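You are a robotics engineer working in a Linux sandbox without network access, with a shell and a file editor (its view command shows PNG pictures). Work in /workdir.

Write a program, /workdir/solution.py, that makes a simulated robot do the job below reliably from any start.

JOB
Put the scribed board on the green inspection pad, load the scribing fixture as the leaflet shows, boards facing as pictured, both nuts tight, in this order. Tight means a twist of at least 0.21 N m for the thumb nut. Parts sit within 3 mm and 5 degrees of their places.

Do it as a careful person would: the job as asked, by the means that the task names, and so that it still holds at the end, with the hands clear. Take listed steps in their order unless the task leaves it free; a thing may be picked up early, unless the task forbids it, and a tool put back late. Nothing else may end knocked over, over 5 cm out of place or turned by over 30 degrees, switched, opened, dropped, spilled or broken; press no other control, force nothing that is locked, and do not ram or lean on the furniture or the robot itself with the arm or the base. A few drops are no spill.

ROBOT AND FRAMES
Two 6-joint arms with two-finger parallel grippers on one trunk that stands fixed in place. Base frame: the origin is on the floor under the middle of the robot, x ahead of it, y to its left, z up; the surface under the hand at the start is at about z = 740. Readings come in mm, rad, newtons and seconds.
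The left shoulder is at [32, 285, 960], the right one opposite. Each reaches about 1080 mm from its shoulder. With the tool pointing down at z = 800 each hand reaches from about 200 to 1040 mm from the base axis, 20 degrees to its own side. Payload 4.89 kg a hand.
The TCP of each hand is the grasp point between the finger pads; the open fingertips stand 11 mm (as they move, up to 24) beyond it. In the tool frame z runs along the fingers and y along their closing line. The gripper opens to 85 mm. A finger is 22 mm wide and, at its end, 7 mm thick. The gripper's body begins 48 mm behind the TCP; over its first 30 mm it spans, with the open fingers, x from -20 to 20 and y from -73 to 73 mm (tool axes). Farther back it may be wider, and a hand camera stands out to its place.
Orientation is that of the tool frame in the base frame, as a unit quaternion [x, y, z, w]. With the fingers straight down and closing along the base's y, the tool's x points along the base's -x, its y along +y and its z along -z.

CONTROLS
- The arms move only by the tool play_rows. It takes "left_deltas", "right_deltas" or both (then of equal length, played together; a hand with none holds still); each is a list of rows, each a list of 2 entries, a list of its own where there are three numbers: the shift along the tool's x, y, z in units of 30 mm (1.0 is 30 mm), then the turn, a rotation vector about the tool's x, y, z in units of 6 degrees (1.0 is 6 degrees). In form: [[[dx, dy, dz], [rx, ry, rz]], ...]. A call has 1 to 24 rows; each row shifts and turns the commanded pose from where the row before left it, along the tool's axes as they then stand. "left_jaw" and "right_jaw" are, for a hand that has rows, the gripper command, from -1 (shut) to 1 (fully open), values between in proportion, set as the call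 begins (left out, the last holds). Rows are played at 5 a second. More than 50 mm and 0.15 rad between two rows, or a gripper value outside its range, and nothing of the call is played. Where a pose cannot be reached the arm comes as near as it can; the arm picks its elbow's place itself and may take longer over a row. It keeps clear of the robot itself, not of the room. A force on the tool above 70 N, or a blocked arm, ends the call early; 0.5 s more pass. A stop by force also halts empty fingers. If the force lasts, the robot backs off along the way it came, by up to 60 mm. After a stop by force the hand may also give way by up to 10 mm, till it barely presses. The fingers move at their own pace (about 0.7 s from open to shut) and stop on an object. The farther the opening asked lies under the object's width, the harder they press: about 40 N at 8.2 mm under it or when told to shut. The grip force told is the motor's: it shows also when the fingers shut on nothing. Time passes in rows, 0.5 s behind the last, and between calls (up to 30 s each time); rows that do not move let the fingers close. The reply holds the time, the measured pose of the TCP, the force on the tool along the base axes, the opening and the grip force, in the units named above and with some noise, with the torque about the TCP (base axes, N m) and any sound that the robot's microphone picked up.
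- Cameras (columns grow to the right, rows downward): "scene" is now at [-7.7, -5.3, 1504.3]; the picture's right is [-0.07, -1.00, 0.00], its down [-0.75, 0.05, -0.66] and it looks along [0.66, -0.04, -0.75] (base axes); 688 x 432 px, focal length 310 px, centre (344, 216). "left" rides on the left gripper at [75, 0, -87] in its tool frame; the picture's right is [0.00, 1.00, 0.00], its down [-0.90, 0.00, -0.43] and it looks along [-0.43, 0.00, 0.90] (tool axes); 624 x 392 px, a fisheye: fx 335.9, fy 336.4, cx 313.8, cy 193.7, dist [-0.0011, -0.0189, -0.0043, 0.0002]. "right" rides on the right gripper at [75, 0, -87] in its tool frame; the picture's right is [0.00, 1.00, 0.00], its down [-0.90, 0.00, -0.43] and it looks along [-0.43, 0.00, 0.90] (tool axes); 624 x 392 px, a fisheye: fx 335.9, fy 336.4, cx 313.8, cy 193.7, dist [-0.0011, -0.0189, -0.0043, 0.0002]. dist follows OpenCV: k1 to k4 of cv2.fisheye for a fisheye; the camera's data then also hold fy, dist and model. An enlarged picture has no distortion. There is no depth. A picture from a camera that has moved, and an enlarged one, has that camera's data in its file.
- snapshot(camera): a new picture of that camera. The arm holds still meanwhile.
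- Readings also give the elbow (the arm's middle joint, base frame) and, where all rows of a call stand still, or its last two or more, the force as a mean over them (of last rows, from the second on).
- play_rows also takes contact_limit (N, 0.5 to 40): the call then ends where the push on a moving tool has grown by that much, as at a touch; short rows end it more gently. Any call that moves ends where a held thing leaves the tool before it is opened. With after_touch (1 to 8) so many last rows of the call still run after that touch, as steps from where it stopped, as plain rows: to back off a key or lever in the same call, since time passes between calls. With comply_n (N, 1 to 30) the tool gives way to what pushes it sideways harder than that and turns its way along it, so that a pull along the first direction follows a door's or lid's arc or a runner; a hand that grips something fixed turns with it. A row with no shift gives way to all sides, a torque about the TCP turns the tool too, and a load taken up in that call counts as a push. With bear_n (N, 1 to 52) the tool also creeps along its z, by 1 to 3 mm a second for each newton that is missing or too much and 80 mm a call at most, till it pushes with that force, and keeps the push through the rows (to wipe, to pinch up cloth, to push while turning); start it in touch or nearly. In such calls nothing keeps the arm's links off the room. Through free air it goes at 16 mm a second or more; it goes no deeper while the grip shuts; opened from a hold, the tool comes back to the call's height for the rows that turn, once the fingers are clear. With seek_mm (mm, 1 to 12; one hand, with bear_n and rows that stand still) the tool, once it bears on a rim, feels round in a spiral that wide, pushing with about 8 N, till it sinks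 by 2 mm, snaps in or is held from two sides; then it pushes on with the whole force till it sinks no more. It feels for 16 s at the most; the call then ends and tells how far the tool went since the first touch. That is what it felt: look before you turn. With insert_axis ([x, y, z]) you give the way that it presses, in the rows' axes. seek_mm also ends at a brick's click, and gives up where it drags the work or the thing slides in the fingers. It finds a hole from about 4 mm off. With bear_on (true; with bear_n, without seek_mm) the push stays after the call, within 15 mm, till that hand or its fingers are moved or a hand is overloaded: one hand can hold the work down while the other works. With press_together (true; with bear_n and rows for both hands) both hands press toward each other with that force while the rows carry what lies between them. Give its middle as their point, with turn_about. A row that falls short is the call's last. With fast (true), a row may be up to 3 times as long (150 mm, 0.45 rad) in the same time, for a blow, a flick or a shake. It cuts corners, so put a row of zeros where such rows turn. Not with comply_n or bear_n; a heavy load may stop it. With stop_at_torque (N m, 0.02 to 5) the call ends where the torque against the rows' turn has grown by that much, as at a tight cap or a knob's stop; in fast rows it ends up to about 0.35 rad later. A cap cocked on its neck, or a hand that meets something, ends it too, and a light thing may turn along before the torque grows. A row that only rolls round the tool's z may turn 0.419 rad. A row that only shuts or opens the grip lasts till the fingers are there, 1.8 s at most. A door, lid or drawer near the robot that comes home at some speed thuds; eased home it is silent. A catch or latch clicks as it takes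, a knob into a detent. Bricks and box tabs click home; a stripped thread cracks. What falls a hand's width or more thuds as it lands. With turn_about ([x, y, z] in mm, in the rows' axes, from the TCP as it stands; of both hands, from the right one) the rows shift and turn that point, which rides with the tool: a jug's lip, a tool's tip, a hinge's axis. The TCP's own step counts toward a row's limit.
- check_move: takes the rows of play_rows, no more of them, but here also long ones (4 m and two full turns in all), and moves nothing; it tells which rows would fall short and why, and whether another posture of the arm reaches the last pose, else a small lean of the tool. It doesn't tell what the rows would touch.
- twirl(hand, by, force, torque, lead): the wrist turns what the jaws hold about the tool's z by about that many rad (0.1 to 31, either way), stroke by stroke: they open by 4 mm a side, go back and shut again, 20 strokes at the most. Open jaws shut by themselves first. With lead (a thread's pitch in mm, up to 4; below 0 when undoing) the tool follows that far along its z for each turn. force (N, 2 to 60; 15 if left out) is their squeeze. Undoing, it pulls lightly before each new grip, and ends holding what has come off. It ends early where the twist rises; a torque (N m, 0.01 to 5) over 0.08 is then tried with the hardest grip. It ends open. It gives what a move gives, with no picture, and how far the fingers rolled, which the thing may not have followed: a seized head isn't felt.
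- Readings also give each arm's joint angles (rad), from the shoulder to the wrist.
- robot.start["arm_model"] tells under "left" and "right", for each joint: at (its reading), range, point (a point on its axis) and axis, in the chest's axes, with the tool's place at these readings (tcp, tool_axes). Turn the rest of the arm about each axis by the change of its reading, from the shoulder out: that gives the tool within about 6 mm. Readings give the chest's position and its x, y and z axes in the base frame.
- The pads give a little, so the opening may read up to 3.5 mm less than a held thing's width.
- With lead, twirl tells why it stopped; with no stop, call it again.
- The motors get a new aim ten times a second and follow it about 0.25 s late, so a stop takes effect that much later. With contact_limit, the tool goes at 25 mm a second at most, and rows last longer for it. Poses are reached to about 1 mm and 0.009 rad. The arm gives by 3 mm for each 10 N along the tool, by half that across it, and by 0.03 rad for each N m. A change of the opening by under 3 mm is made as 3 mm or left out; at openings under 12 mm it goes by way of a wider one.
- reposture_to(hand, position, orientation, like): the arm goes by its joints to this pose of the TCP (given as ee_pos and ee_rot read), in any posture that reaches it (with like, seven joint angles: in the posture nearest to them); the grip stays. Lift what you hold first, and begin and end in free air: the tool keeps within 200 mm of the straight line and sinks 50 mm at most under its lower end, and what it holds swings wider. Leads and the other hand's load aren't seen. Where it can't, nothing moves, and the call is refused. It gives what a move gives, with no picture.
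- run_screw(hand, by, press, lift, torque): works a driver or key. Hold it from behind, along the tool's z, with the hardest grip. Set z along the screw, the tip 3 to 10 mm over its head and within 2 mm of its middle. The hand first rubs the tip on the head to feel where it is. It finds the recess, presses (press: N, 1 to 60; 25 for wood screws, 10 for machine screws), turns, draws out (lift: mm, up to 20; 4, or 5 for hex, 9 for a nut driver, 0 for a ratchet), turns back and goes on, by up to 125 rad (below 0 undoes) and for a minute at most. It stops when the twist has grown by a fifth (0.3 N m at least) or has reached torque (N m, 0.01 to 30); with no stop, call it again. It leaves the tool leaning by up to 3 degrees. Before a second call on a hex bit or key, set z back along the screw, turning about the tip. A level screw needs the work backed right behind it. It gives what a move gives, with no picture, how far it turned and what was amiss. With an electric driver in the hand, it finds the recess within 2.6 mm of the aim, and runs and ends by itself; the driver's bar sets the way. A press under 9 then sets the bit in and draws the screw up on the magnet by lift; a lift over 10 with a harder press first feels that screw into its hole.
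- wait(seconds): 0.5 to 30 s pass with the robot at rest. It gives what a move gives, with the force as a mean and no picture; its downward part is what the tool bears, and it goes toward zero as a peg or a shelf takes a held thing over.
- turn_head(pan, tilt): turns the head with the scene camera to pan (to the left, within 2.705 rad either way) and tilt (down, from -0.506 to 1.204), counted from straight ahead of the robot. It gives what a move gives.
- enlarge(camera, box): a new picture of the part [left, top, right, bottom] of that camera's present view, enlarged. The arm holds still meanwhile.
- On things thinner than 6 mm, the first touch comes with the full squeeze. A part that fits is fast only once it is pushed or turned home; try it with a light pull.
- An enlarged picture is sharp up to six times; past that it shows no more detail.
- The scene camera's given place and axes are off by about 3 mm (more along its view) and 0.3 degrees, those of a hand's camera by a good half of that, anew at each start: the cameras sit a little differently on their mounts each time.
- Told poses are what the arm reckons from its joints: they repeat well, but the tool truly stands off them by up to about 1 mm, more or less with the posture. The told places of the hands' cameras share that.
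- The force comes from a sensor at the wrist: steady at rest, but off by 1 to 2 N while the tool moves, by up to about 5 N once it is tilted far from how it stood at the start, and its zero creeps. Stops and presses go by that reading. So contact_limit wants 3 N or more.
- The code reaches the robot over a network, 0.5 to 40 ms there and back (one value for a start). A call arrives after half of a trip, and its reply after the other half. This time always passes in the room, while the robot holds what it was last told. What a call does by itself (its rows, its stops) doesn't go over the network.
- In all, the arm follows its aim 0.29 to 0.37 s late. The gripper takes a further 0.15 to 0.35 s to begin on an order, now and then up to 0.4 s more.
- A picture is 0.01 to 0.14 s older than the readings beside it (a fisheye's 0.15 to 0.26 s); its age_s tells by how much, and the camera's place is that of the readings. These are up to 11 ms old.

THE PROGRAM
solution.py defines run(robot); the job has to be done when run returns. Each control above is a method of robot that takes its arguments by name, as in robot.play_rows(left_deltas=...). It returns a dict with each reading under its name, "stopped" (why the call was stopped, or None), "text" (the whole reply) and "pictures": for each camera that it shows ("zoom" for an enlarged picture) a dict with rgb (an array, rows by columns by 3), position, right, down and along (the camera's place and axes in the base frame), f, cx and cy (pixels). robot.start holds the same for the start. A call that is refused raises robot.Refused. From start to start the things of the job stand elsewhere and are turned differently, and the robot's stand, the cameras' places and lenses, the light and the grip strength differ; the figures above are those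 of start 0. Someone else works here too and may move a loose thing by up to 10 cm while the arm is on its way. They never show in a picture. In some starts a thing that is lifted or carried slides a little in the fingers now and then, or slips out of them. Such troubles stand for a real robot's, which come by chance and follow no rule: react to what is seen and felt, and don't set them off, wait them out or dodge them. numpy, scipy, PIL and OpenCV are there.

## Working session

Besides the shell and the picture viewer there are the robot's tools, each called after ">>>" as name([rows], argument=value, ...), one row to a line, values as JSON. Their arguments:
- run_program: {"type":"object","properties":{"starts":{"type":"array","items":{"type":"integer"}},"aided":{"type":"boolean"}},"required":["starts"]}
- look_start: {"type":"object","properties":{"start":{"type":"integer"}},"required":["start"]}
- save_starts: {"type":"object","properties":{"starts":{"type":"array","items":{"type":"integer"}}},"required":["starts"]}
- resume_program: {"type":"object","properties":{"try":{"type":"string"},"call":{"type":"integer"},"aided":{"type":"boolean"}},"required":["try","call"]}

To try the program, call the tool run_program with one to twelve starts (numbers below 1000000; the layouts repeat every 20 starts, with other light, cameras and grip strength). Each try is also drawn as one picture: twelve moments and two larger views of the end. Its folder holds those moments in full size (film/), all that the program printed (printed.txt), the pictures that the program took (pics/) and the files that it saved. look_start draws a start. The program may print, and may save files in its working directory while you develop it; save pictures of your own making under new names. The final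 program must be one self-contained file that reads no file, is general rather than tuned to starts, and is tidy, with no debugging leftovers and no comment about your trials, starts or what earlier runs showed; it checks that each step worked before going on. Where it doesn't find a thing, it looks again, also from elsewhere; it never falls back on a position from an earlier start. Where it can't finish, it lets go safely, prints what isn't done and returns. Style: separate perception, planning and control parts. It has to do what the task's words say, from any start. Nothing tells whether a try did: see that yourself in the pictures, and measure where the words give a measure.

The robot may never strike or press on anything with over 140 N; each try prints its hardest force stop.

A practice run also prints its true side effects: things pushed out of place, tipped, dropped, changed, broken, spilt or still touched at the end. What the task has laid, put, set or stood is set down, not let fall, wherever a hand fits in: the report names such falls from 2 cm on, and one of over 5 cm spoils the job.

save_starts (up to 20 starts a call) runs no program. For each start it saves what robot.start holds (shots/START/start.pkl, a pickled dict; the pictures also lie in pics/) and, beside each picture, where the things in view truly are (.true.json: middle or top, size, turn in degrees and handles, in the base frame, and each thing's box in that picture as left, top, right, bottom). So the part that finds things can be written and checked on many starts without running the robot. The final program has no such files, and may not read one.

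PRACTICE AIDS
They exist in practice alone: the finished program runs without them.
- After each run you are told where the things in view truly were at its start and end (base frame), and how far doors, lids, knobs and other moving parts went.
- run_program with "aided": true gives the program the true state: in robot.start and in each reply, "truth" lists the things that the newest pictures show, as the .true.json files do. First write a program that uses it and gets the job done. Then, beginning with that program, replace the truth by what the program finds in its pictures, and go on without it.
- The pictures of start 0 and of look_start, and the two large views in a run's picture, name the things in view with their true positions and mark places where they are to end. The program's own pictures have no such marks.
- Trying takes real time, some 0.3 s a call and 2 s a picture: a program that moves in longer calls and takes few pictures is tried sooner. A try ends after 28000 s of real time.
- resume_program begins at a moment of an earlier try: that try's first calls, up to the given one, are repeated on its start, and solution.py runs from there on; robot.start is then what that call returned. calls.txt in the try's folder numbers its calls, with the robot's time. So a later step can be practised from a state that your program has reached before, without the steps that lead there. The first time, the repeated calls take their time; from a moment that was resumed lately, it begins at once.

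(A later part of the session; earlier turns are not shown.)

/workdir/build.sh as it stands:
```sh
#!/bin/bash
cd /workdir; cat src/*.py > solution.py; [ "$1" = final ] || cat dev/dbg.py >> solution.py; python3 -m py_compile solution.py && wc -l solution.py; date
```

```bash
cd /workdir && grep -E "twirl|wring|FORCED|PRINT|measure nut" runs/035_start37/log.txt | cut -c1-260; cat runs/035_start37/printed.txt
```

```text
#454 804s measure nut [714.96 142.56 786.28|-0.2 -0.3 -0.1] rel [0.28 0.10 -0.79|-0.1 -0.4 -0.0] [0.91] tool [-0.25 -0.26 -61.22|-0.3 -0.3 -0.4] open 53.1
#454 804s measure nut [715.00 142.58 786.04|-0.4 -1.0 -0.1] rel [0.32 0.12 -6.03|-0.3 -1.0 -0.0] [0.3, 0.89] tool [-0.20 -0.25 -61.46|-0.5 -1.0 -0.4] open 53.1
#454 804s measure nut None rel None [0.27, 0.27] tool None open 53.1
#455 804s measure nut [715.01 142.39 786.45|-0.3 -0.4 -0.1] rel [0.33 -0.07 -0.62|-0.2 -0.4 -0.0] [0.9] tool [-0.19 -0.43 -61.05|-0.4 -0.4 -0.4] open 53.1
#455 804s measure nut [715.06 142.39 786.19|-0.5 -1.1 -0.1] rel [0.38 -0.06 -5.87|-0.4 -1.1 -0.0] [0.25, 0.91] tool [-0.15 -0.43 -61.31|-0.6 -1.1 -0.5] open 53.1
#455 804s measure nut None rel None [0.27, 0.3] tool None open 53.1
#460 825s twirl {'by': 15, 'force': 15, 'torque': 0.3, 'lead': np.float64(1.0)} the twist at the wrist rose to the torque asked for [715.10 142.40 797.20|-0.3 -0.0 -16.1] ['fingers rolled: 0.157', 'strokes: 2']
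#461 825s measure nut [714.91 142.47 786.29|-0.4 -0.6 -0.1] rel [0.23 0.00 -0.78|-0.3 -0.6 -0.0] [0.91] tool [-0.21 0.08 -10.91|-0.1 -0.7 16.0] open 42.0
#461 825s measure nut None rel None [0.32, 0.29] tool None open 42.0
#461 825s measure nut None rel None [0.21, 0.29] tool None open 42.0
#487 852s wring 0.34 zero -0.01 yaw [] [] grip 22.5 [0.08, 0.06, -0.01, 0.17, 0.33, 0.25, 0.2, 0.23, 0.14, 0.11, 0.09, 0.04, 0.1, 0.3, 0.25, 0.25, 0.21, 0.12] [714.60 142.70 798.20|-0.2 0.2 -34.8]
#491 856s measure nut [715.10 142.38 786.18|-0.2 -0.4 -0.1] rel [0.42 -0.08 -0.89|-0.1 -0.4 0.0] [0.92] tool [0.59 0.18 -41.62|-0.2 -0.7 34.7] open 52.8
#491 856s FORCED not seated
#492 856s measure nut [714.96 142.50 786.39|-0.4 -0.4 -0.1] rel [0.28 0.04 -0.67|-0.3 -0.4 -0.0] [0.91] tool [0.40 0.19 -41.40|-0.4 -0.6 34.7] open 52.8
#492 856s measure nut [714.98 142.49 786.31|-0.6 -0.6 -0.1] rel [0.30 0.04 -5.76|-0.5 -0.6 -0.0] [0.26, 0.91] tool [0.42 0.20 -41.49|-0.6 -0.8 34.7] open 52.8
#492 856s measure nut None rel None [0.26, 0.28] tool None open 52.8
#495 888s twirl {'by': -6.283185307179586, 'force': 15, 'torque': 0.6, 'lead': np.float64(-1.0)} None [715.10 142.20 799.20|0.3 0.1 144.8] ['fingers rolled: -6.283', 'strokes: 3']
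#496 888s measure nut [714.44 142.82 787.36|-0.0 0.4 -0.1] rel [-0.24 0.35 0.30|0.1 0.4 -0.0] [0.86] tool [0.92 -0.19 -11.83|0.3 0.3 -144.9] open 42.0
#496 888s measure nut [714.43 142.83 787.34|-0.0 0.5 -0.1] rel [-0.25 0.37 -4.73|0.1 0.5 0.0] [0.1, 0.88] tool [0.93 -0.19 -11.86|0.3 0.4 -144.9] open 42.0
#496 888s measure nut None rel None [0.26, 0.28] tool None open 42.0
#499 930s twirl {'by': 15, 'force': 15, 'torque': 0.3, 'lead': np.float64(1.0)} the twist at the wrist rose to the torque asked for [715.00 142.20 798.80|-0.2 -0.3 16.4] ['fingers rolled: 6.301', 'strokes: 5']
#500 930s measure nut [715.05 142.75 786.83|-0.0 -0.6 -0.1] rel [0.37 0.29 -0.23|0.1 -0.6 -0.0] [0.92] tool [0.14 0.55 -11.97|0.1 -0.3 -16.5] open 41.1
#500 930s measure nut [715.06 142.78 786.78|-0.1 -0.9 -0.1] rel [0.38 0.32 -5.28|-0.0 -0.9 -0.0] [0.14, 0.92] tool [0.15 0.57 -12.02|-0.0 -0.5 -16.5] open 41.1
#500 930s measure nut None rel None [0.2, 0.3] tool None open 41.1
#522 951s wring 0.36 zero -0.05 yaw [] [] grip 22.6 [0.12, 0.06, 0.02, -0.04, 0.3, 0.27, 0.24, 0.23, 0.18, 0.17, 0.07, 0.05, -0.06, 0.25, 0.32] [715.00 142.40 798.90|-0.2 -0.2 -22.5]
#526 955s measure nut [715.07 142.44 786.38|-0.4 -0.2 -0.1] rel [0.39 -0.02 -0.69|-0.3 -0.2 0.0] [0.9] tool [0.22 0.56 -42.92|-0.2 -0.1 22.4] open 52.5
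#528 957s measure nut None rel None [0.0, 0.0] tool None open 52.5
#528 957s measure nut None rel None [0.0, 0.0] tool None open 52.5
#528 957s measure nut None rel None [0.0, 0.0] tool None open 52.5
#538 969s measure nut [537.63 -170.38 754.68|0.2 -0.3 1.4] rel [0.59 0.40 0.13|0.2 -0.3 0.0] [0.92] tool [0.40 0.71 -36.22|0.1 -0.6 -0.3] open 39.9
#545 978s measure nut [538.62 -169.87 772.43|0.2 -0.5 1.3] rel [0.80 0.79 -0.65|0.2 -0.5 -0.0] [0.86] tool [1.22 0.50 -13.08|0.2 -0.0 -0.0] open 27.9
#547 981s measure nut [714.12 -83.79 813.91|0.1 -0.6 -0.3] rel [-0.15 -0.40 0.19|0.2 -0.3 -0.0] [0.9] tool [1.07 0.09 -12.90|0.4 -0.4 -0.0] open 27.9
#553 989s measure nut [715.26 -83.21 793.24|-0.5 -0.7 0.1] rel [0.21 0.47 -0.47|-0.6 -0.4 -0.0] [0.91] tool [1.28 0.57 -13.36|-0.2 -0.8 -0.0] open 27.9
#554 1029s twirl {'by': 9, 'force': 15, 'torque': 0.3, 'lead': np.float64(1.0)} None [714.90 -83.70 805.70|-0.8 0.4 25.0] ['fingers rolled: 9.006', 'strokes: 5']
#555 1029s measure nut [715.04 -83.18 791.87|0.2 -0.8 -0.1] rel [0.76 0.35 4.43|0.3 -0.9 0.0] [0.19, 0.91] tool [0.45 0.62 -13.82|1.1 -0.9 -25.0] open 42.0
#555 1029s measure nut [714.99 -83.22 792.04|0.0 -0.3 -0.1] rel [0.71 0.32 -0.40|0.1 -0.3 0.0] [0.92] tool [0.39 0.60 -13.65|1.0 -0.3 -25.1] open 42.0
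#555 1029s measure nut [715.00 -83.21 791.97|0.2 -0.6 -0.1] rel [0.72 0.33 -5.47|0.3 -0.7 0.0] [0.46, 0.92] tool [0.40 0.61 -13.72|1.1 -0.7 -25.1] open 42.0
#560 1087s twirl {'by': 15, 'force': 15, 'torque': 0.3, 'lead': np.float64(1.0)} None [715.00 -83.70 803.10|0.5 -0.2 -114.6] ['fingers rolled: 14.992', 'strokes: 6']
#561 1087s measure nut [714.27 -83.73 789.62|-0.9 0.3 -0.1] rel [-0.01 -0.20 2.17|-0.8 0.3 0.0] [0.9] tool [0.28 -0.78 -13.48|-0.5 0.7 114.5] open 42.0
#561 1087s measure nut [714.30 -83.66 789.72|-0.9 0.3 -0.1] rel [0.02 -0.12 -2.72|-0.8 0.3 0.0] [0.92] tool [0.20 -0.78 -13.38|-0.5 0.7 114.5] open 42.0
#561 1087s measure nut None rel None [0.26, 0.26] tool None open 42.0
#564 1150s twirl {'by': 15, 'force': 15, 'torque': 0.3, 'lead': np.float64(1.0)} None [715.00 -83.70 800.40|0.6 -0.1 -73.9] ['fingers rolled: 14.992', 'strokes: 6']
#565 1150s measure nut [714.69 -83.88 787.30|-0.5 -0.2 -0.1] rel [0.41 -0.34 -0.14|-0.4 -0.2 0.0] [0.88] tool [0.06 -0.50 -13.09|-0.6 0.5 73.8] open 42.0
#565 1150s measure nut [714.68 -83.88 787.26|-0.7 -0.3 -0.1] rel [0.40 -0.34 -5.18|-0.6 -0.3 0.0] [0.15, 0.89] tool [0.06 -0.50 -13.13|-0.8 0.4 73.8] open 42.0
#565 1150s measure nut None rel None [0.21, 0.26] tool None open 42.0
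#568 1192s twirl {'by': 15, 'force': 15, 'torque': 0.3, 'lead': np.float64(1.0)} the twist at the wrist rose to the torque asked for [714.90 -84.00 799.40|0.1 -0.1 -55.9] ['fingers rolled: 6.737', 'strokes: 4']
#569 1192s measure nut [714.48 -83.53 786.48|-0.6 -0.4 -0.1] rel [0.20 0.01 -0.96|-0.5 -0.4 0.0] [0.91] tool [-0.65 -0.09 -12.91|-0.6 -0.3 55.9] open 42.0
#569 1192s measure nut None rel None [0.31, 0.29] tool None open 42.0
#569 1192s measure nut None rel None [0.26, 0.29] tool None open 42.0
#584 1210s wring 0.34 zero -0.03 yaw [] [] grip 23.0 [0.15, 0.09, 0.07, -0.07, -0.02, 0.25, 0.3, 0.31] [714.70 -83.70 799.20|-0.2 -0.1 6.0]
#588 1214s measure nut [714.60 -83.42 786.53|-0.1 -0.2 -0.1] rel [0.32 0.11 -0.91|-0.0 -0.2 -0.0] [0.95] tool [0.30 -0.09 -42.77|0.1 -0.0 -5.6] open 53.1
#590 1216s measure nut [715.43 142.85 786.33|-0.2 -0.3 -0.1] rel [0.75 0.38 -0.74|-0.1 -0.3 0.0] [0.96] tool [0.93 -0.45 -61.17|-0.2 -0.3 -0.1] open 53.1
#590 1216s measure nut [715.44 142.81 786.19|-0.1 -0.8 -0.1] rel [0.76 0.35 -5.87|0.0 -0.8 0.0] [0.24, 0.97] tool [0.94 -0.49 -61.31|-0.1 -0.8 -0.1] open 53.1
#590 1216s measure nut None rel None [0.24, 0.22] tool None open 53.1
#616 1245s wring 0.34 zero -0.01 yaw [] [] grip 22.8 [0.12, 0.06, 0.06, -0.01, 0.21, 0.32, 0.25, 0.21, 0.19, 0.14, 0.11, 0.04, -0.06, 0.16, 0.28, 0.27, 0.23, 0.2] [715.10 142.50 798.00|0.0 -0.0 -34.9]
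#620 1249s measure nut [715.09 142.28 785.91|-0.2 -0.2 -0.1] rel [0.41 -0.19 -1.16|-0.1 -0.2 -0.0] [0.98] tool [0.17 0.09 -42.49|-0.2 -0.2 34.8] open 63.9
```

```bash
cd /workdir && ./build.sh final && cp solution.py final_1.py && cp -r src src_bak_3 && md5sum solution.py && grep -nE "open\(|pickle|import |truth" solution.py
```

```text
1966 solution.py
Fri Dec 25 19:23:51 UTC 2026
abfa4b55d8886da7d9765c6dd8fb264c  solution.py
10:from collections import namedtuple
11:from functools import lru_cache
12:from itertools import product
14:import cv2
15:import numpy as np
16:from scipy.optimize import least_squares
17:from scipy.spatial.transform import Rotation
```

>>> run_program(starts=[40,41,42,43,44,45,46,47,48,49,50,51])

```text
start 40: the program ran to its end; ended at 1116 s after 555 calls; force stops 0; side effects: none; picture: runs/036_start40/film.png
truly, at the start (base frame, mm): scribed board middle [629.0, -20.0, 765.0], turned -90.0 degrees; green inspection pad top [515.0, -20.0, 742.0], turned 90.0 degrees; small copper board middle [677.0, 386.0, 759.0], turned -113.0 degrees; small copper board middle [650.0, 328.0, 759.0], turned 63.0 degrees; small copper board middle [623.0, 270.0, 759.0], turned -118.0 degrees; small copper board middle [611.0, 416.0, 759.0], turned 68.0 degrees; small copper board middle [585.0, 358.0, 759.0], turned -114.0 degrees; small copper board middle [558.0, 300.0, 759.0], turned 62.0 degrees; window mask middle [794.0, -439.0, 755.0], turned -45.0 degrees; locating pin middle [546.0, -193.0, 766.0], turned 66.0 degrees; locating pin middle [528.0, -234.0, 766.0], turned 66.0 degrees; thumb nut middle [719.0, -244.0, 747.0], turned -32.0 degrees; thumb nut middle [540.0, -125.0, 747.0], turned 10.0 degrees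; pin holder middle [517.0, -259.0, 748.0], turned -114.0 degrees; leaflet middle [879.0, -12.0, 873.0], turned -90.0 degrees; feed plate middle [617.0, 343.0, 749.0], turned -115.0 degrees
truly, at the end (base frame, mm): scribed board middle [514.0, -20.0, 743.0], turned -90.0 degrees; green inspection pad top [515.0, -20.0, 742.0], turned 90.0 degrees; small copper board middle [629.0, -84.0, 765.0], turned -90.0 degrees; small copper board middle [629.0, -20.0, 765.0], turned -90.0 degrees; small copper board middle [701.0, 44.0, 765.0], turned -90.0 degrees; small copper board middle [629.0, 44.0, 765.0], turned -90.0 degrees; small copper board middle [701.0, -20.0, 765.0], turned -90.0 degrees; small copper board middle [701.0, -84.0, 765.0], turned -90.0 degrees; window mask middle [664.0, -20.0, 780.0], turned 90.0 degrees; locating pin middle [717.0, -133.0, 776.0], turned 66.0 degrees; locating pin middle [613.0, 93.0, 776.0], turned 66.0 degrees; thumb nut middle [665.0, -133.0, 779.0], turned -137.0 degrees; thumb nut middle [665.0, 93.0, 779.0], turned -97.0 degrees; feed plate middle [617.0, 343.0, 749.0], turned -115.0 degrees; pin holder middle [517.0, -259.0, 748.0], turned -114.0 degrees
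Trying again: the right hand did not arrive: stopped in row 5 (right hand): the held thing left the tool; the commanded pose is now the measured one

start 41: the program ran to its end; ended at 1092 s after 534 calls; force stops 0; side effects: none; picture: runs/036_start41/film.png
truly, at the start (base frame, mm): scribed board middle [679.0, 30.0, 765.0], turned -90.0 degrees; green inspection pad top [565.0, 30.0, 742.0], turned 90.0 degrees; small copper board middle [682.0, 364.0, 759.0], turned -91.0 degrees; small copper board middle [679.0, 300.0, 759.0], turned 85.0 degrees; small copper board middle [676.0, 236.0, 759.0], turned -96.0 degrees; small copper board middle [610.0, 368.0, 759.0], turned 90.0 degrees; small copper board middle [607.0, 304.0, 759.0], turned -92.0 degrees; small copper board middle [604.0, 240.0, 759.0], turned 84.0 degrees; window mask middle [792.0, -339.0, 755.0], turned 109.0 degrees; locating pin middle [447.0, -150.0, 766.0], turned 115.0 degrees; locating pin middle [466.0, -190.0, 766.0], turned 115.0 degrees; thumb nut middle [691.0, -157.0, 747.0], turned -71.0 degrees; thumb nut middle [751.0, -146.0, 747.0], turned -94.0 degrees; pin holder middle [478.0, -215.0, 748.0], turned -65.0 degrees; feed plate middle [643.0, 302.0, 749.0], turned -93.0 degrees
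truly, at the end (base frame, mm): scribed board middle [564.0, 29.0, 743.0], turned -91.0 degrees; green inspection pad top [565.0, 30.0, 742.0], turned 90.0 degrees; small copper board middle [751.0, -34.0, 765.0], turned -90.0 degrees; small copper board middle [679.0, -34.0, 765.0], turned -90.0 degrees; small copper board middle [679.0, 94.0, 765.0], turned -90.0 degrees; small copper board middle [751.0, 94.0, 765.0], turned -90.0 degrees; small copper board middle [751.0, 30.0, 765.0], turned -90.0 degrees; small copper board middle [679.0, 30.0, 765.0], turned -90.0 degrees; window mask middle [715.0, 30.0, 780.0], turned 90.0 degrees; locating pin middle [767.0, -83.0, 776.0], turned 115.0 degrees; locating pin middle [663.0, 143.0, 776.0], turned 115.0 degrees; thumb nut middle [715.0, 143.0, 779.0], turned 168.0 degrees; thumb nut middle [715.0, -83.0, 779.0], turned -90.0 degrees; pin holder middle [478.0, -215.0, 748.0], turned -65.0 degrees; feed plate middle [643.0, 302.0, 749.0], turned -93.0 degrees

start 42: the program ran to its end; ended at 1134 s after 562 calls; force stops 0; side effects: none; picture: runs/036_start42/film.png
truly, at the start (base frame, mm): scribed board middle [679.0, 30.0, 765.0], turned -90.0 degrees; green inspection pad top [565.0, 30.0, 742.0], turned 90.0 degrees; small copper board middle [673.0, 342.0, 759.0], turned -119.0 degrees; small copper board middle [640.0, 287.0, 759.0], turned 57.0 degrees; small copper board middle [607.0, 232.0, 759.0], turned -124.0 degrees; small copper board middle [611.0, 379.0, 759.0], turned 62.0 degrees; small copper board middle [578.0, 324.0, 759.0], turned -120.0 degrees; small copper board middle [545.0, 269.0, 759.0], turned 56.0 degrees; window mask middle [865.0, -351.0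, 755.0], turned 123.0 degrees; locating pin middle [607.0, -133.0, 766.0], turned 111.0 degrees; locating pin middle [623.0, -175.0, 766.0], turned 111.0 degrees; thumb nut middle [741.0, -78.0, 761.0], turned -73.0 degrees; thumb nut middle [638.0, -310.0, 747.0], turned 12.0 degrees; pin holder middle [633.0, -200.0, 748.0], turned -69.0 degrees; feed plate middle [609.0, 306.0, 749.0], turned -121.0 degrees
truly, at the end (base frame, mm): scribed board middle [565.0, 30.0, 743.0], turned -90.0 degrees; green inspection pad top [565.0, 30.0, 742.0], turned 90.0 degrees; small copper board middle [679.0, 94.0, 765.0], turned -90.0 degrees; small copper board middle [679.0, 30.0, 765.0], turned -90.0 degrees; small copper board middle [679.0, -34.0, 765.0], turned -90.0 degrees; small copper board middle [751.0, -34.0, 765.0], turned -90.0 degrees; small copper board middle [751.0, 94.0, 765.0], turned -90.0 degrees; small copper board middle [751.0, 30.0, 765.0], turned -90.0 degrees; window mask middle [715.0, 30.0, 780.0], turned -90.0 degrees; locating pin middle [767.0, -83.0, 776.0], turned 111.0 degrees; locating pin middle [663.0, 143.0, 776.0], turned 110.0 degrees; thumb nut middle [715.0, 143.0, 779.0], turned -169.0 degrees; thumb nut middle [715.0, -83.0, 779.0], turned -116.0 degrees; feed plate middle [609.0, 306.0, 749.0], turned -121.0 degrees

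start 43: the program ran to its end; ended at 1119 s after 552 calls; force stops 0; side effects: none; picture: runs/036_start43/film.png
truly, at the start (base frame, mm): scribed board middle [729.0, -20.0, 765.0], turned -90.0 degrees; green inspection pad top [615.0, -20.0, 742.0], turned 90.0 degrees; small copper board middle [694.0, 358.0, 759.0], turned -106.0 degrees; small copper board middle [674.0, 298.0, 759.0], turned 70.0 degrees; small copper board middle [653.0, 237.0, 759.0], turned -111.0 degrees; small copper board middle [626.0, 381.0, 759.0], turned 75.0 degrees; small copper board middle [605.0, 320.0, 759.0], turned -107.0 degrees; small copper board middle [585.0, 260.0, 759.0], turned 69.0 degrees; window mask middle [908.0, -387.0, 755.0], turned 109.0 degrees; locating pin middle [550.0, -146.0, 766.0], turned 104.0 degrees; locating pin middle [561.0, -190.0, 766.0], turned 104.0 degrees; thumb nut middle [652.0, -395.0, 747.0], turned 85.0 degrees; thumb nut middle [550.0, -353.0, 747.0], turned -126.0 degrees; pin holder middle [568.0, -216.0, 748.0], turned -76.0 degrees; feed plate middle [640.0, 309.0, 749.0], turned -108.0 degrees
truly, at the end (base frame, mm): scribed board middle [616.0, -20.0, 743.0], turned -89.0 degrees; green inspection pad top [615.0, -20.0, 742.0], turned 90.0 degrees; small copper board middle [729.0, -20.0, 765.0], turned -90.0 degrees; small copper board middle [729.0, -84.0, 765.0], turned -90.0 degrees; small copper board middle [729.0, 44.0, 765.0], turned -90.0 degrees; small copper board middle [801.0, 44.0, 765.0], turned -90.0 degrees; small copper board middle [801.0, -20.0, 765.0], turned -90.0 degrees; small copper board middle [801.0, -84.0, 765.0], turned -90.0 degrees; window mask middle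 [766.0, -20.0, 780.0], turned -90.0 degrees; locating pin middle [817.0, -133.0, 776.0], turned 104.0 degrees; locating pin middle [713.0, 93.0, 776.0], turned 104.0 degrees; thumb nut middle [765.0, -133.0, 779.0], turned -4.0 degrees; thumb nut middle [765.0, 93.0, 779.0], turned 127.0 degrees; feed plate middle [640.0, 309.0, 749.0], turned -108.0 degrees; pin holder middle [568.0, -216.0, 748.0], turned -76.0 degrees

start 44: the program ran to its end; ended at 1122 s after 565 calls; force stops 0; side effects: none; picture: runs/036_start44/film.png
truly, at the start (base frame, mm): scribed board middle [729.0, -20.0, 765.0], turned -90.0 degrees; green inspection pad top [615.0, -20.0, 742.0], turned 90.0 degrees; small copper board middle [828.0, 320.0, 759.0], turned -88.0 degrees; small copper board middle [829.0, 256.0, 759.0], turned 88.0 degrees; small copper board middle [829.0, 192.0, 759.0], turned -93.0 degrees; small copper board middle [756.0, 319.0, 759.0], turned 93.0 degrees; small copper board middle [757.0, 255.0, 759.0], turned -89.0 degrees; small copper board middle [757.0, 191.0, 759.0], turned 87.0 degrees; window mask middle [902.0, -395.0, 755.0], turned 138.0 degrees; locating pin middle [602.0, -188.0, 766.0], turned 51.0 degrees; locating pin middle [574.0, -224.0, 766.0], turned 51.0 degrees; thumb nut middle [808.0, 10.0, 761.0], turned -78.0 degrees; thumb nut middle [660.0, -409.0, 747.0], turned -147.0 degrees; pin holder middle [557.0, -245.0, 748.0], turned -129.0 degrees; feed plate middle [793.0, 255.0, 749.0], turned -90.0 degrees
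truly, at the end (base frame, mm): scribed board middle [615.0, -20.0, 743.0], turned -90.0 degrees; green inspection pad top [615.0, -20.0, 742.0], turned 90.0 degrees; small copper board middle [729.0, 44.0, 765.0], turned -90.0 degrees; small copper board middle [801.0, 44.0, 765.0], turned -90.0 degrees; small copper board middle [729.0, -84.0, 765.0], turned -90.0 degrees; small copper board middle [729.0, -20.0, 765.0], turned -90.0 degrees; small copper board middle [801.0, -84.0, 765.0], turned -90.0 degrees; small copper board middle [801.0, -20.0, 765.0], turned -90.0 degrees; window mask middle [764.0, -20.0, 780.0], turned 90.0 degrees; locating pin middle [817.0, -133.0, 776.0], turned 52.0 degrees; locating pin middle [713.0, 93.0, 776.0], turned 52.0 degrees; thumb nut middle [765.0, 93.0, 779.0], turned 172.0 degrees; thumb nut middle [765.0, -133.0, 779.0], turned 124.0 degrees; pin holder middle [557.0, -245.0, 748.0], turned -129.0 degrees

start 45: the program ran to its end; ended at 1209 s after 614 calls; force stops 0; side effects: none; picture: runs/036_start45/film.png
truly, at the start (base frame, mm): scribed board middle [629.0, -20.0, 765.0], turned -90.0 degrees; green inspection pad top [515.0, -20.0, 742.0], turned 90.0 degrees; small copper board middle [619.0, 363.0, 759.0], turned -87.0 degrees; small copper board middle [620.0, 299.0, 759.0], turned 89.0 degrees; small copper board middle [620.0, 235.0, 759.0], turned -92.0 degrees; small copper board middle [547.0, 363.0, 759.0], turned 94.0 degrees; small copper board middle [548.0, 299.0, 759.0], turned -88.0 degrees; small copper board middle [548.0, 235.0, 759.0], turned 88.0 degrees; window mask middle [759.0, -395.0, 755.0], turned -43.0 degrees; locating pin middle [524.0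, -175.0, 766.0], turned 91.0 degrees; locating pin middle [525.0, -220.0, 766.0], turned 91.0 degrees; thumb nut middle [645.0, -141.0, 761.0], turned 116.0 degrees; thumb nut middle [460.0, -211.0, 747.0], turned -58.0 degrees; feed plate middle [584.0, 299.0, 749.0], turned -89.0 degrees; pin holder middle [525.0, -247.0, 748.0], turned -89.0 degrees; leaflet middle [897.0, -23.0, 873.0], turned -89.0 degrees
truly, at the end (base frame, mm): scribed board middle [514.0, -21.0, 743.0], turned -90.0 degrees; green inspection pad top [515.0, -20.0, 742.0], turned 90.0 degrees; small copper board middle [701.0, -20.0, 765.0], turned -90.0 degrees; small copper board middle [629.0, -84.0, 765.0], turned -90.0 degrees; small copper board middle [629.0, 44.0, 765.0], turned -90.0 degrees; small copper board middle [701.0, 44.0, 765.0], turned -90.0 degrees; small copper board middle [701.0, -84.0, 765.0], turned -90.0 degrees; small copper board middle [629.0, -20.0, 765.0], turned -90.0 degrees; window mask middle [665.0, -20.0, 780.0], turned 90.0 degrees; locating pin middle [717.0, -133.0, 776.0], turned 91.0 degrees; locating pin middle [613.0, 93.0, 776.0], turned 91.0 degrees; thumb nut middle [665.0, 93.0, 779.0], turned -13.0 degrees; thumb nut middle [665.0, -133.0, 779.0], turned -140.0 degrees; feed plate middle [584.0, 299.0, 749.0], turned -89.0 degrees; pin holder middle [525.0, -247.0, 748.0], turned -89.0 degrees

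start 46: the program ran to its end; ended at 1197 s after 611 calls; force stops 0; side effects: none; picture: runs/036_start46/film.png
truly, at the start (base frame, mm): scribed board middle [679.0, 30.0, 765.0], turned -90.0 degrees; green inspection pad top [565.0, 30.0, 742.0], turned 90.0 degrees; small copper board middle [648.0, 326.0, 759.0], turned -112.0 degrees; small copper board middle [622.0, 268.0, 759.0], turned 64.0 degrees; small copper board middle [596.0, 209.0, 759.0], turned -117.0 degrees; small copper board middle [582.0, 355.0, 759.0], turned 69.0 degrees; small copper board middle [556.0, 297.0, 759.0], turned -113.0 degrees; small copper board middle [530.0, 238.0, 759.0], turned 63.0 degrees; window mask middle [821.0, -336.0, 755.0], turned 59.0 degrees; locating pin middle [591.0, -163.0, 766.0], turned 94.0 degrees; locating pin middle [594.0, -208.0, 766.0], turned 94.0 degrees; thumb nut middle [533.0, -117.0, 747.0], turned -136.0 degrees; thumb nut middle [518.0, -229.0, 747.0], turned -21.0 degrees; pin holder middle [596.0, -235.0, 748.0], turned -86.0 degrees; feed plate middle [589.0, 282.0, 749.0], turned -114.0 degrees
truly, at the end (base frame, mm): scribed board middle [565.0, 30.0, 743.0], turned -90.0 degrees; green inspection pad top [565.0, 30.0, 742.0], turned 90.0 degrees; small copper board middle [751.0, 94.0, 765.0], turned -90.0 degrees; small copper board middle [679.0, 94.0, 765.0], turned -90.0 degrees; small copper board middle [679.0, -34.0, 765.0], turned -90.0 degrees; small copper board middle [751.0, 30.0, 765.0], turned -90.0 degrees; small copper board middle [679.0, 30.0, 765.0], turned -90.0 degrees; small copper board middle [751.0, -34.0, 765.0], turned -90.0 degrees; window mask middle [715.0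, 30.0, 780.0], turned 90.0 degrees; locating pin middle [767.0, -83.0, 776.0], turned 94.0 degrees; locating pin middle [663.0, 143.0, 776.0], turned 94.0 degrees; thumb nut middle [715.0, 143.0, 779.0], turned 109.0 degrees; thumb nut middle [715.0, -83.0, 779.0], turned -106.0 degrees; feed plate middle [589.0, 282.0, 749.0], turned -114.0 degrees; pin holder middle [596.0, -235.0, 748.0], turned -86.0 degrees
Trying again: the left hand did not arrive: stopped in row 17 (left hand): the held thing left the tool; the commanded pose is now the measured one
Trying again: the right hand did not arrive: stopped in row 9 (right hand): the held thing left the tool; the commanded pose is now the measured one

start 47: the program ran to its end; ended at 1113 s after 563 calls; force stops 0; side effects: none; picture: runs/036_start47/film.png
truly, at the start (base frame, mm): scribed board middle [679.0, 80.0, 765.0], turned -90.0 degrees; green inspection pad top [565.0, 80.0, 742.0], turned 90.0 degrees; small copper board middle [621.0, 441.0, 759.0], turned -62.0 degrees; small copper board middle [649.0, 384.0, 759.0], turned 114.0 degrees; small copper board middle [677.0, 326.0, 759.0], turned -67.0 degrees; small copper board middle [556.0, 410.0, 759.0], turned 119.0 degrees; small copper board middle [584.0, 352.0, 759.0], turned -63.0 degrees; small copper board middle [612.0, 295.0, 759.0], turned 113.0 degrees; window mask middle [805.0, -306.0, 755.0], turned 90.0 degrees; locating pin middle [522.0, -81.0, 766.0], turned 75.0 degrees; locating pin middle [511.0, -125.0, 766.0], turned 75.0 degrees; thumb nut middle [694.0, -78.0, 747.0], turned -117.0 degrees; thumb nut middle [673.0, -297.0, 747.0], turned -16.0 degrees; pin holder middle [504.0, -151.0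, 748.0], turned -105.0 degrees; feed plate middle [617.0, 368.0, 749.0], turned -64.0 degrees
truly, at the end (base frame, mm): scribed board middle [565.0, 79.0, 743.0], turned -90.0 degrees; green inspection pad top [565.0, 80.0, 742.0], turned 90.0 degrees; small copper board middle [751.0, 144.0, 765.0], turned -90.0 degrees; small copper board middle [679.0, 16.0, 765.0], turned -90.0 degrees; small copper board middle [679.0, 144.0, 765.0], turned -90.0 degrees; small copper board middle [751.0, 16.0, 765.0], turned -90.0 degrees; small copper board middle [751.0, 80.0, 765.0], turned -90.0 degrees; small copper board middle [679.0, 80.0, 765.0], turned -90.0 degrees; window mask middle [715.0, 80.0, 780.0], turned -90.0 degrees; locating pin middle [767.0, -33.0, 776.0], turned 77.0 degrees; locating pin middle [663.0, 193.0, 776.0], turned 75.0 degrees; thumb nut middle [715.0, 193.0, 779.0], turned -137.0 degrees; thumb nut middle [715.0, -33.0, 779.0], turned -100.0 degrees; feed plate middle [617.0, 368.0, 749.0], turned -64.0 degrees
Trying again: the right hand did not arrive: stopped in row 6 (right hand): the held thing left the tool; the commanded pose is now the measured one

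start 48: the program ran to its end; ended at 1143 s after 575 calls; force stops 0; side effects: none; picture: runs/036_start48/film.png
truly, at the start (base frame, mm): scribed board middle [629.0, -20.0, 765.0], turned -90.0 degrees; green inspection pad top [515.0, -20.0, 742.0], turned 90.0 degrees; small copper board middle [658.0, 376.0, 759.0], turned -67.0 degrees; small copper board middle [680.0, 316.0, 759.0], turned 109.0 degrees; small copper board middle [703.0, 256.0, 759.0], turned -72.0 degrees; small copper board middle [590.0, 350.0, 759.0], turned 114.0 degrees; small copper board middle [613.0, 290.0, 759.0], turned -68.0 degrees; small copper board middle [636.0, 230.0, 759.0], turned 108.0 degrees; window mask middle [744.0, -349.0, 755.0], turned 150.0 degrees; locating pin middle [515.0, -239.0, 766.0], turned 90.0 degrees; locating pin middle [515.0, -284.0, 766.0], turned 90.0 degrees; thumb nut middle [645.0, -125.0, 761.0], turned -6.0 degrees; thumb nut middle [451.0, -330.0, 747.0], turned -94.0 degrees; feed plate middle [647.0, 303.0, 749.0], turned -69.0 degrees; pin holder middle [515.0, -311.0, 748.0], turned -90.0 degrees; leaflet middle [878.0, 40.0, 873.0], turned -88.0 degrees
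truly, at the end (base frame, mm): scribed board middle [514.0, -20.0, 743.0], turned -90.0 degrees; green inspection pad top [515.0, -20.0, 742.0], turned 90.0 degrees; small copper board middle [701.0, -20.0, 765.0], turned -90.0 degrees; small copper board middle [701.0, 44.0, 765.0], turned -90.0 degrees; small copper board middle [629.0, 44.0, 765.0], turned -90.0 degrees; small copper board middle [701.0, -84.0, 765.0], turned -90.0 degrees; small copper board middle [629.0, -84.0, 765.0], turned -90.0 degrees; small copper board middle [629.0, -20.0, 765.0], turned -90.0 degrees; window mask middle [665.0, -20.0, 780.0], turned 90.0 degrees; locating pin middle [717.0, -133.0, 776.0], turned 90.0 degrees; locating pin middle [613.0, 93.0, 776.0], turned 91.0 degrees; thumb nut middle [665.0, 93.0, 779.0], turned -61.0 degrees; thumb nut middle [665.0, -133.0, 779.0], turned -174.0 degrees; pin holder middle [515.0, -311.0, 748.0], turned -90.0 degrees; feed plate middle [647.0, 303.0, 749.0], turned -69.0 degrees
Trying again: the thumb nut is no longer where it was

start 49: the program ran to its end; ended at 1066 s after 532 calls; force stops 0; side effects: none; picture: runs/036_start49/film.png
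truly, at the start (base frame, mm): scribed board middle [629.0, -20.0, 765.0], turned -90.0 degrees; green inspection pad top [515.0, -20.0, 742.0], turned 90.0 degrees; small copper board middle [649.0, 409.0, 759.0], turned -60.0 degrees; small copper board middle [680.0, 352.0, 759.0], turned 116.0 degrees; small copper board middle [710.0, 296.0, 759.0], turned -65.0 degrees; small copper board middle [586.0, 375.0, 759.0], turned 121.0 degrees; small copper board middle [616.0, 318.0, 759.0], turned -61.0 degrees; small copper board middle [647.0, 262.0, 759.0], turned 115.0 degrees; window mask middle [743.0, -424.0, 755.0], turned -102.0 degrees; locating pin middle [583.0, -239.0, 766.0], turned 81.0 degrees; locating pin middle [577.0, -283.0, 766.0], turned 81.0 degrees; thumb nut middle [501.0, -361.0, 747.0], turned 173.0 degrees; thumb nut middle [482.0, -113.0, 747.0], turned -172.0 degrees; pin holder middle [573.0, -310.0, 748.0], turned -99.0 degrees; feed plate middle [648.0, 335.0, 749.0], turned -62.0 degrees; leaflet middle [879.0, -13.0, 873.0], turned -88.0 degrees
truly, at the end (base frame, mm): scribed board middle [514.0, -21.0, 743.0], turned -90.0 degrees; green inspection pad top [515.0, -20.0, 742.0], turned 90.0 degrees; small copper board middle [701.0, 44.0, 765.0], turned -90.0 degrees; small copper board middle [629.0, 44.0, 765.0], turned -90.0 degrees; small copper board middle [629.0, -83.0, 765.0], turned -90.0 degrees; small copper board middle [701.0, -84.0, 765.0], turned -90.0 degrees; small copper board middle [701.0, -20.0, 765.0], turned -90.0 degrees; small copper board middle [629.0, -19.0, 765.0], turned -90.0 degrees; window mask middle [665.0, -19.0, 780.0], turned 90.0 degrees; locating pin middle [717.0, -132.0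, 776.0], turned 81.0 degrees; locating pin middle [613.0, 93.0, 776.0], turned 81.0 degrees; thumb nut middle [665.0, -133.0, 779.0], turned 87.0 degrees; thumb nut middle [665.0, 93.0, 779.0], turned 73.0 degrees; pin holder middle [573.0, -310.0, 748.0], turned -99.0 degrees; feed plate middle [648.0, 335.0, 749.0], turned -62.0 degrees

start 50: the program ran to its end; ended at 1103 s after 559 calls; force stops 0; side effects: none; picture: runs/036_start50/film.png
truly, at the start (base frame, mm): scribed board middle [679.0, 30.0, 765.0], turned -90.0 degrees; green inspection pad top [565.0, 30.0, 742.0], turned 90.0 degrees; small copper board middle [722.0, 425.0, 759.0], turned -118.0 degrees; small copper board middle [690.0, 370.0, 759.0], turned 58.0 degrees; small copper board middle [658.0, 315.0, 759.0], turned -123.0 degrees; small copper board middle [660.0, 461.0, 759.0], turned 63.0 degrees; small copper board middle [628.0, 406.0, 759.0], turned -119.0 degrees; small copper board middle [595.0, 351.0, 759.0], turned 57.0 degrees; window mask middle [810.0, -341.0, 755.0], turned 51.0 degrees; locating pin middle [482.0, -154.0, 766.0], turned 93.0 degrees; locating pin middle [484.0, -198.0, 766.0], turned 93.0 degrees; thumb nut middle [554.0, -222.0, 747.0], turned 100.0 degrees; thumb nut middle [520.0, -154.0, 747.0], turned 130.0 degrees; pin holder middle [486.0, -225.0, 748.0], turned -87.0 degrees; feed plate middle [659.0, 388.0, 749.0], turned -120.0 degrees; leaflet middle [946.0, 63.0, 873.0], turned -89.0 degrees
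truly, at the end (base frame, mm): scribed board middle [565.0, 29.0, 743.0], turned -90.0 degrees; green inspection pad top [565.0, 30.0, 742.0], turned 90.0 degrees; small copper board middle [679.0, 94.0, 765.0], turned -90.0 degrees; small copper board middle [679.0, -34.0, 765.0], turned -90.0 degrees; small copper board middle [679.0, 30.0, 765.0], turned -90.0 degrees; small copper board middle [751.0, 94.0, 765.0], turned -90.0 degrees; small copper board middle [751.0, 30.0, 765.0], turned -90.0 degrees; small copper board middle [751.0, -34.0, 765.0], turned -90.0 degrees; window mask middle [715.0, 31.0, 780.0], turned -90.0 degrees; locating pin middle [766.0, -83.0, 776.0], turned 100.0 degrees; locating pin middle [663.0, 143.0, 776.0], turned 100.0 degrees; thumb nut middle [715.0, 143.0, 779.0], turned 0.0 degrees; thumb nut middle [715.0, -83.0, 779.0], turned 47.0 degrees; pin holder middle [486.0, -226.0, 748.0], turned -87.0 degrees; feed plate middle [659.0, 388.0, 749.0], turned -120.0 degrees
Trying again: the right hand did not arrive: out of reach

start 51: the program ran to its end; ended at 1149 s after 585 calls; force stops 0; side effects: none; picture: runs/036_start51/film.png
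truly, at the start (base frame, mm): scribed board middle [729.0, -20.0, 765.0], turned -90.0 degrees; green inspection pad top [615.0, -20.0, 742.0], turned 90.0 degrees; small copper board middle [778.0, 362.0, 759.0], turned -77.0 degrees; small copper board middle [790.0, 300.0, 759.0], turned 99.0 degrees; small copper board middle [803.0, 237.0, 759.0], turned -82.0 degrees; small copper board middle [707.0, 349.0, 759.0], turned 104.0 degrees; small copper board middle [720.0, 286.0, 759.0], turned -78.0 degrees; small copper board middle [732.0, 223.0, 759.0], turned 98.0 degrees; window mask middle [846.0, -408.0, 755.0], turned -76.0 degrees; locating pin middle [645.0, -198.0, 766.0], turned 90.0 degrees; locating pin middle [645.0, -243.0, 766.0], turned 90.0 degrees; thumb nut middle [588.0, -183.0, 747.0], turned -4.0 degrees; thumb nut middle [637.0, -395.0, 747.0], turned -110.0 degrees; pin holder middle [645.0, -270.0, 748.0], turned -90.0 degrees; feed plate middle [755.0, 293.0, 749.0], turned -79.0 degrees
truly, at the end (base frame, mm): scribed board middle [615.0, -20.0, 743.0], turned -90.0 degrees; green inspection pad top [615.0, -20.0, 742.0], turned 90.0 degrees; small copper board middle [729.0, 45.0, 765.0], turned -90.0 degrees; small copper board middle [729.0, -20.0, 765.0], turned -90.0 degrees; small copper board middle [729.0, -83.0, 765.0], turned -90.0 degrees; small copper board middle [801.0, -84.0, 765.0], turned -90.0 degrees; small copper board middle [801.0, -19.0, 765.0], turned -90.0 degrees; small copper board middle [801.0, 44.0, 765.0], turned -90.0 degrees; window mask middle [764.0, -19.0, 780.0], turned -90.0 degrees; locating pin middle [817.0, -133.0, 776.0], turned 90.0 degrees; locating pin middle [712.0, 93.0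, 776.0], turned 90.0 degrees; thumb nut middle [765.0, 93.0, 779.0], turned -108.0 degrees; thumb nut middle [765.0, -133.0, 779.0], turned 95.0 degrees; pin holder middle [645.0, -270.0, 748.0], turned -90.0 degrees
```

View /workdir/runs/036_start50/film.png

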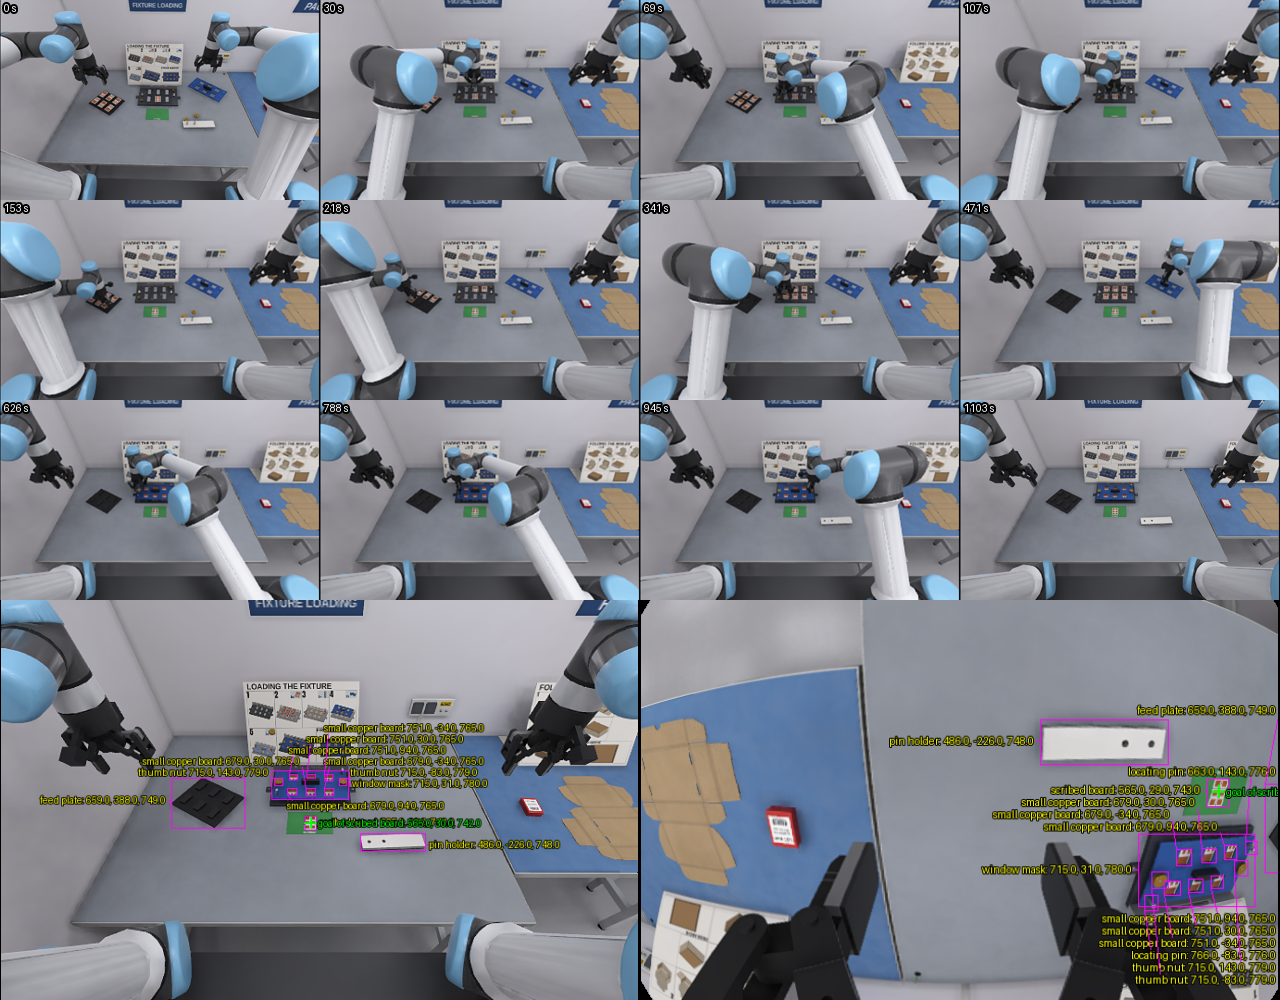

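```bash
cd /workdir && ls runs/036_start50 runs/036_start50/film; ls runs/036_start50/pics | wc -l; ls runs/036_start50/pics | head -20; cat runs/036_start50/printed.txt; sed -n 270,400p runs/036_start50/calls.txt | awk '{printf "%s:%s:%s  ", $1,$2,$4} END {print ""}'
```

```text
runs/036_start50:
calls.txt
film
film.png
pics
printed.txt
solution.py

runs/036_start50/film:
00_0s.png
01_30s.png
02_69s.png
03_107s.png
04_153s.png
05_218s.png
06_341s.png
07_471s.png
08_626s.png
09_788s.png
10_945s.png
11_1103s.png
300
000_left.json
000_left.png
000_right.json
000_right.png
000_scene.json
000_scene.png
005_scene.json
005_scene.png
006_zoom.json
006_zoom.png
007_zoom.json
007_zoom.png
008_zoom.json
008_zoom.png
013_zoom.json
013_zoom.png
016_zoom.json
016_zoom.png
018_zoom.json
018_zoom.png
Trying again: the right hand did not arrive: out of reach
270:349.9:play_rows  271:350.0:enlarge  272:351.6:play_rows  273:351.6:enlarge  274:353.6:play_rows  275:353.6:enlarge  276:355.3:play_rows  277:355.3:enlarge  278:356.9:play_rows  279:356.9:enlarge  280:361.0:play_rows  281:363.2:play_rows  282:363.2:enlarge  283:364.4:play_rows  284:364.4:enlarge  285:369.9:play_rows  286:370.9:wait  287:372.3:play_rows  288:372.4:enlarge  289:373.4:play_rows  290:374.4:play_rows  291:377.4:play_rows  292:378.6:play_rows  293:379.6:wait  294:381.2:play_rows  295:381.3:enlarge  296:386.9:play_rows  297:386.9:enlarge  298:388.0:play_rows  299:389.1:play_rows  300:390.1:play_rows  301:391.1:play_rows  302:395.4:play_rows  303:396.5:wait  304:396.5:enlarge  305:398.1:play_rows  306:399.1:wait  307:400.7:play_rows  308:400.8:enlarge  309:402.4:play_rows  310:403.4:wait  311:406.2:play_rows  312:406.2:enlarge  313:407.4:play_rows  314:407.5:enlarge  315:413.2:play_rows  316:414.2:wait  317:415.6:play_rows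  318:415.6:enlarge  319:416.7:play_rows  320:417.7:play_rows  321:418.7:play_rows  322:421.7:play_rows  323:422.9:play_rows  324:423.9:wait  325:425.5:play_rows  326:425.6:enlarge  327:430.1:play_rows  328:430.2:enlarge  329:431.2:play_rows  330:432.2:play_rows  331:436.8:play_rows  332:437.8:wait  333:437.8:enlarge  334:439.0:play_rows  335:440.0:wait  336:441.6:play_rows  337:441.6:enlarge  338:441.7:enlarge  339:444.1:play_rows  340:444.2:enlarge  341:445.8:play_rows  342:446.8:wait  343:448.2:play_rows  344:448.2:enlarge  345:449.9:play_rows  346:449.9:enlarge  347:451.5:play_rows  348:451.5:enlarge  349:453.6:play_rows  350:453.6:enlarge  351:455.2:play_rows  352:455.2:enlarge  353:456.9:play_rows  354:456.9:enlarge  355:459.5:play_rows  356:459.5:enlarge  357:460.9:play_rows  358:460.9:enlarge  359:463.2:play_rows  360:464.2:wait  361:466.8:play_rows  362:466.8:enlarge  363:467.9:play_rows  364:468.9:play_rows  365:469.9:play_rows  366:470.9:play_rows  367:473.9:play_rows  368:475.1:play_rows  369:476.1:wait  370:477.7:play_rows  371:477.7:enlarge  372:483.3:play_rows  373:485.3:play_rows  374:485.3:enlarge  375:486.4:play_rows  376:487.4:play_rows  377:488.4:play_rows  378:489.4:play_rows  379:494.8:play_rows  380:496.5:play_rows  381:497.5:wait  382:499.5:play_rows  383:500.5:wait  384:502.5:play_rows  385:503.5:wait  386:520.3:play_rows  387:521.3:wait  388:521.3:enlarge  389:523.0:play_rows  390:524.0:wait  391:525.6:play_rows  392:525.6:enlarge  393:526.9:play_rows  394:527.9:wait  395:531.5:play_rows  396:531.5:enlarge  397:533.0:play_rows  398:534.0:wait  399:537.0:play_rows  400:538.0:wait  
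```

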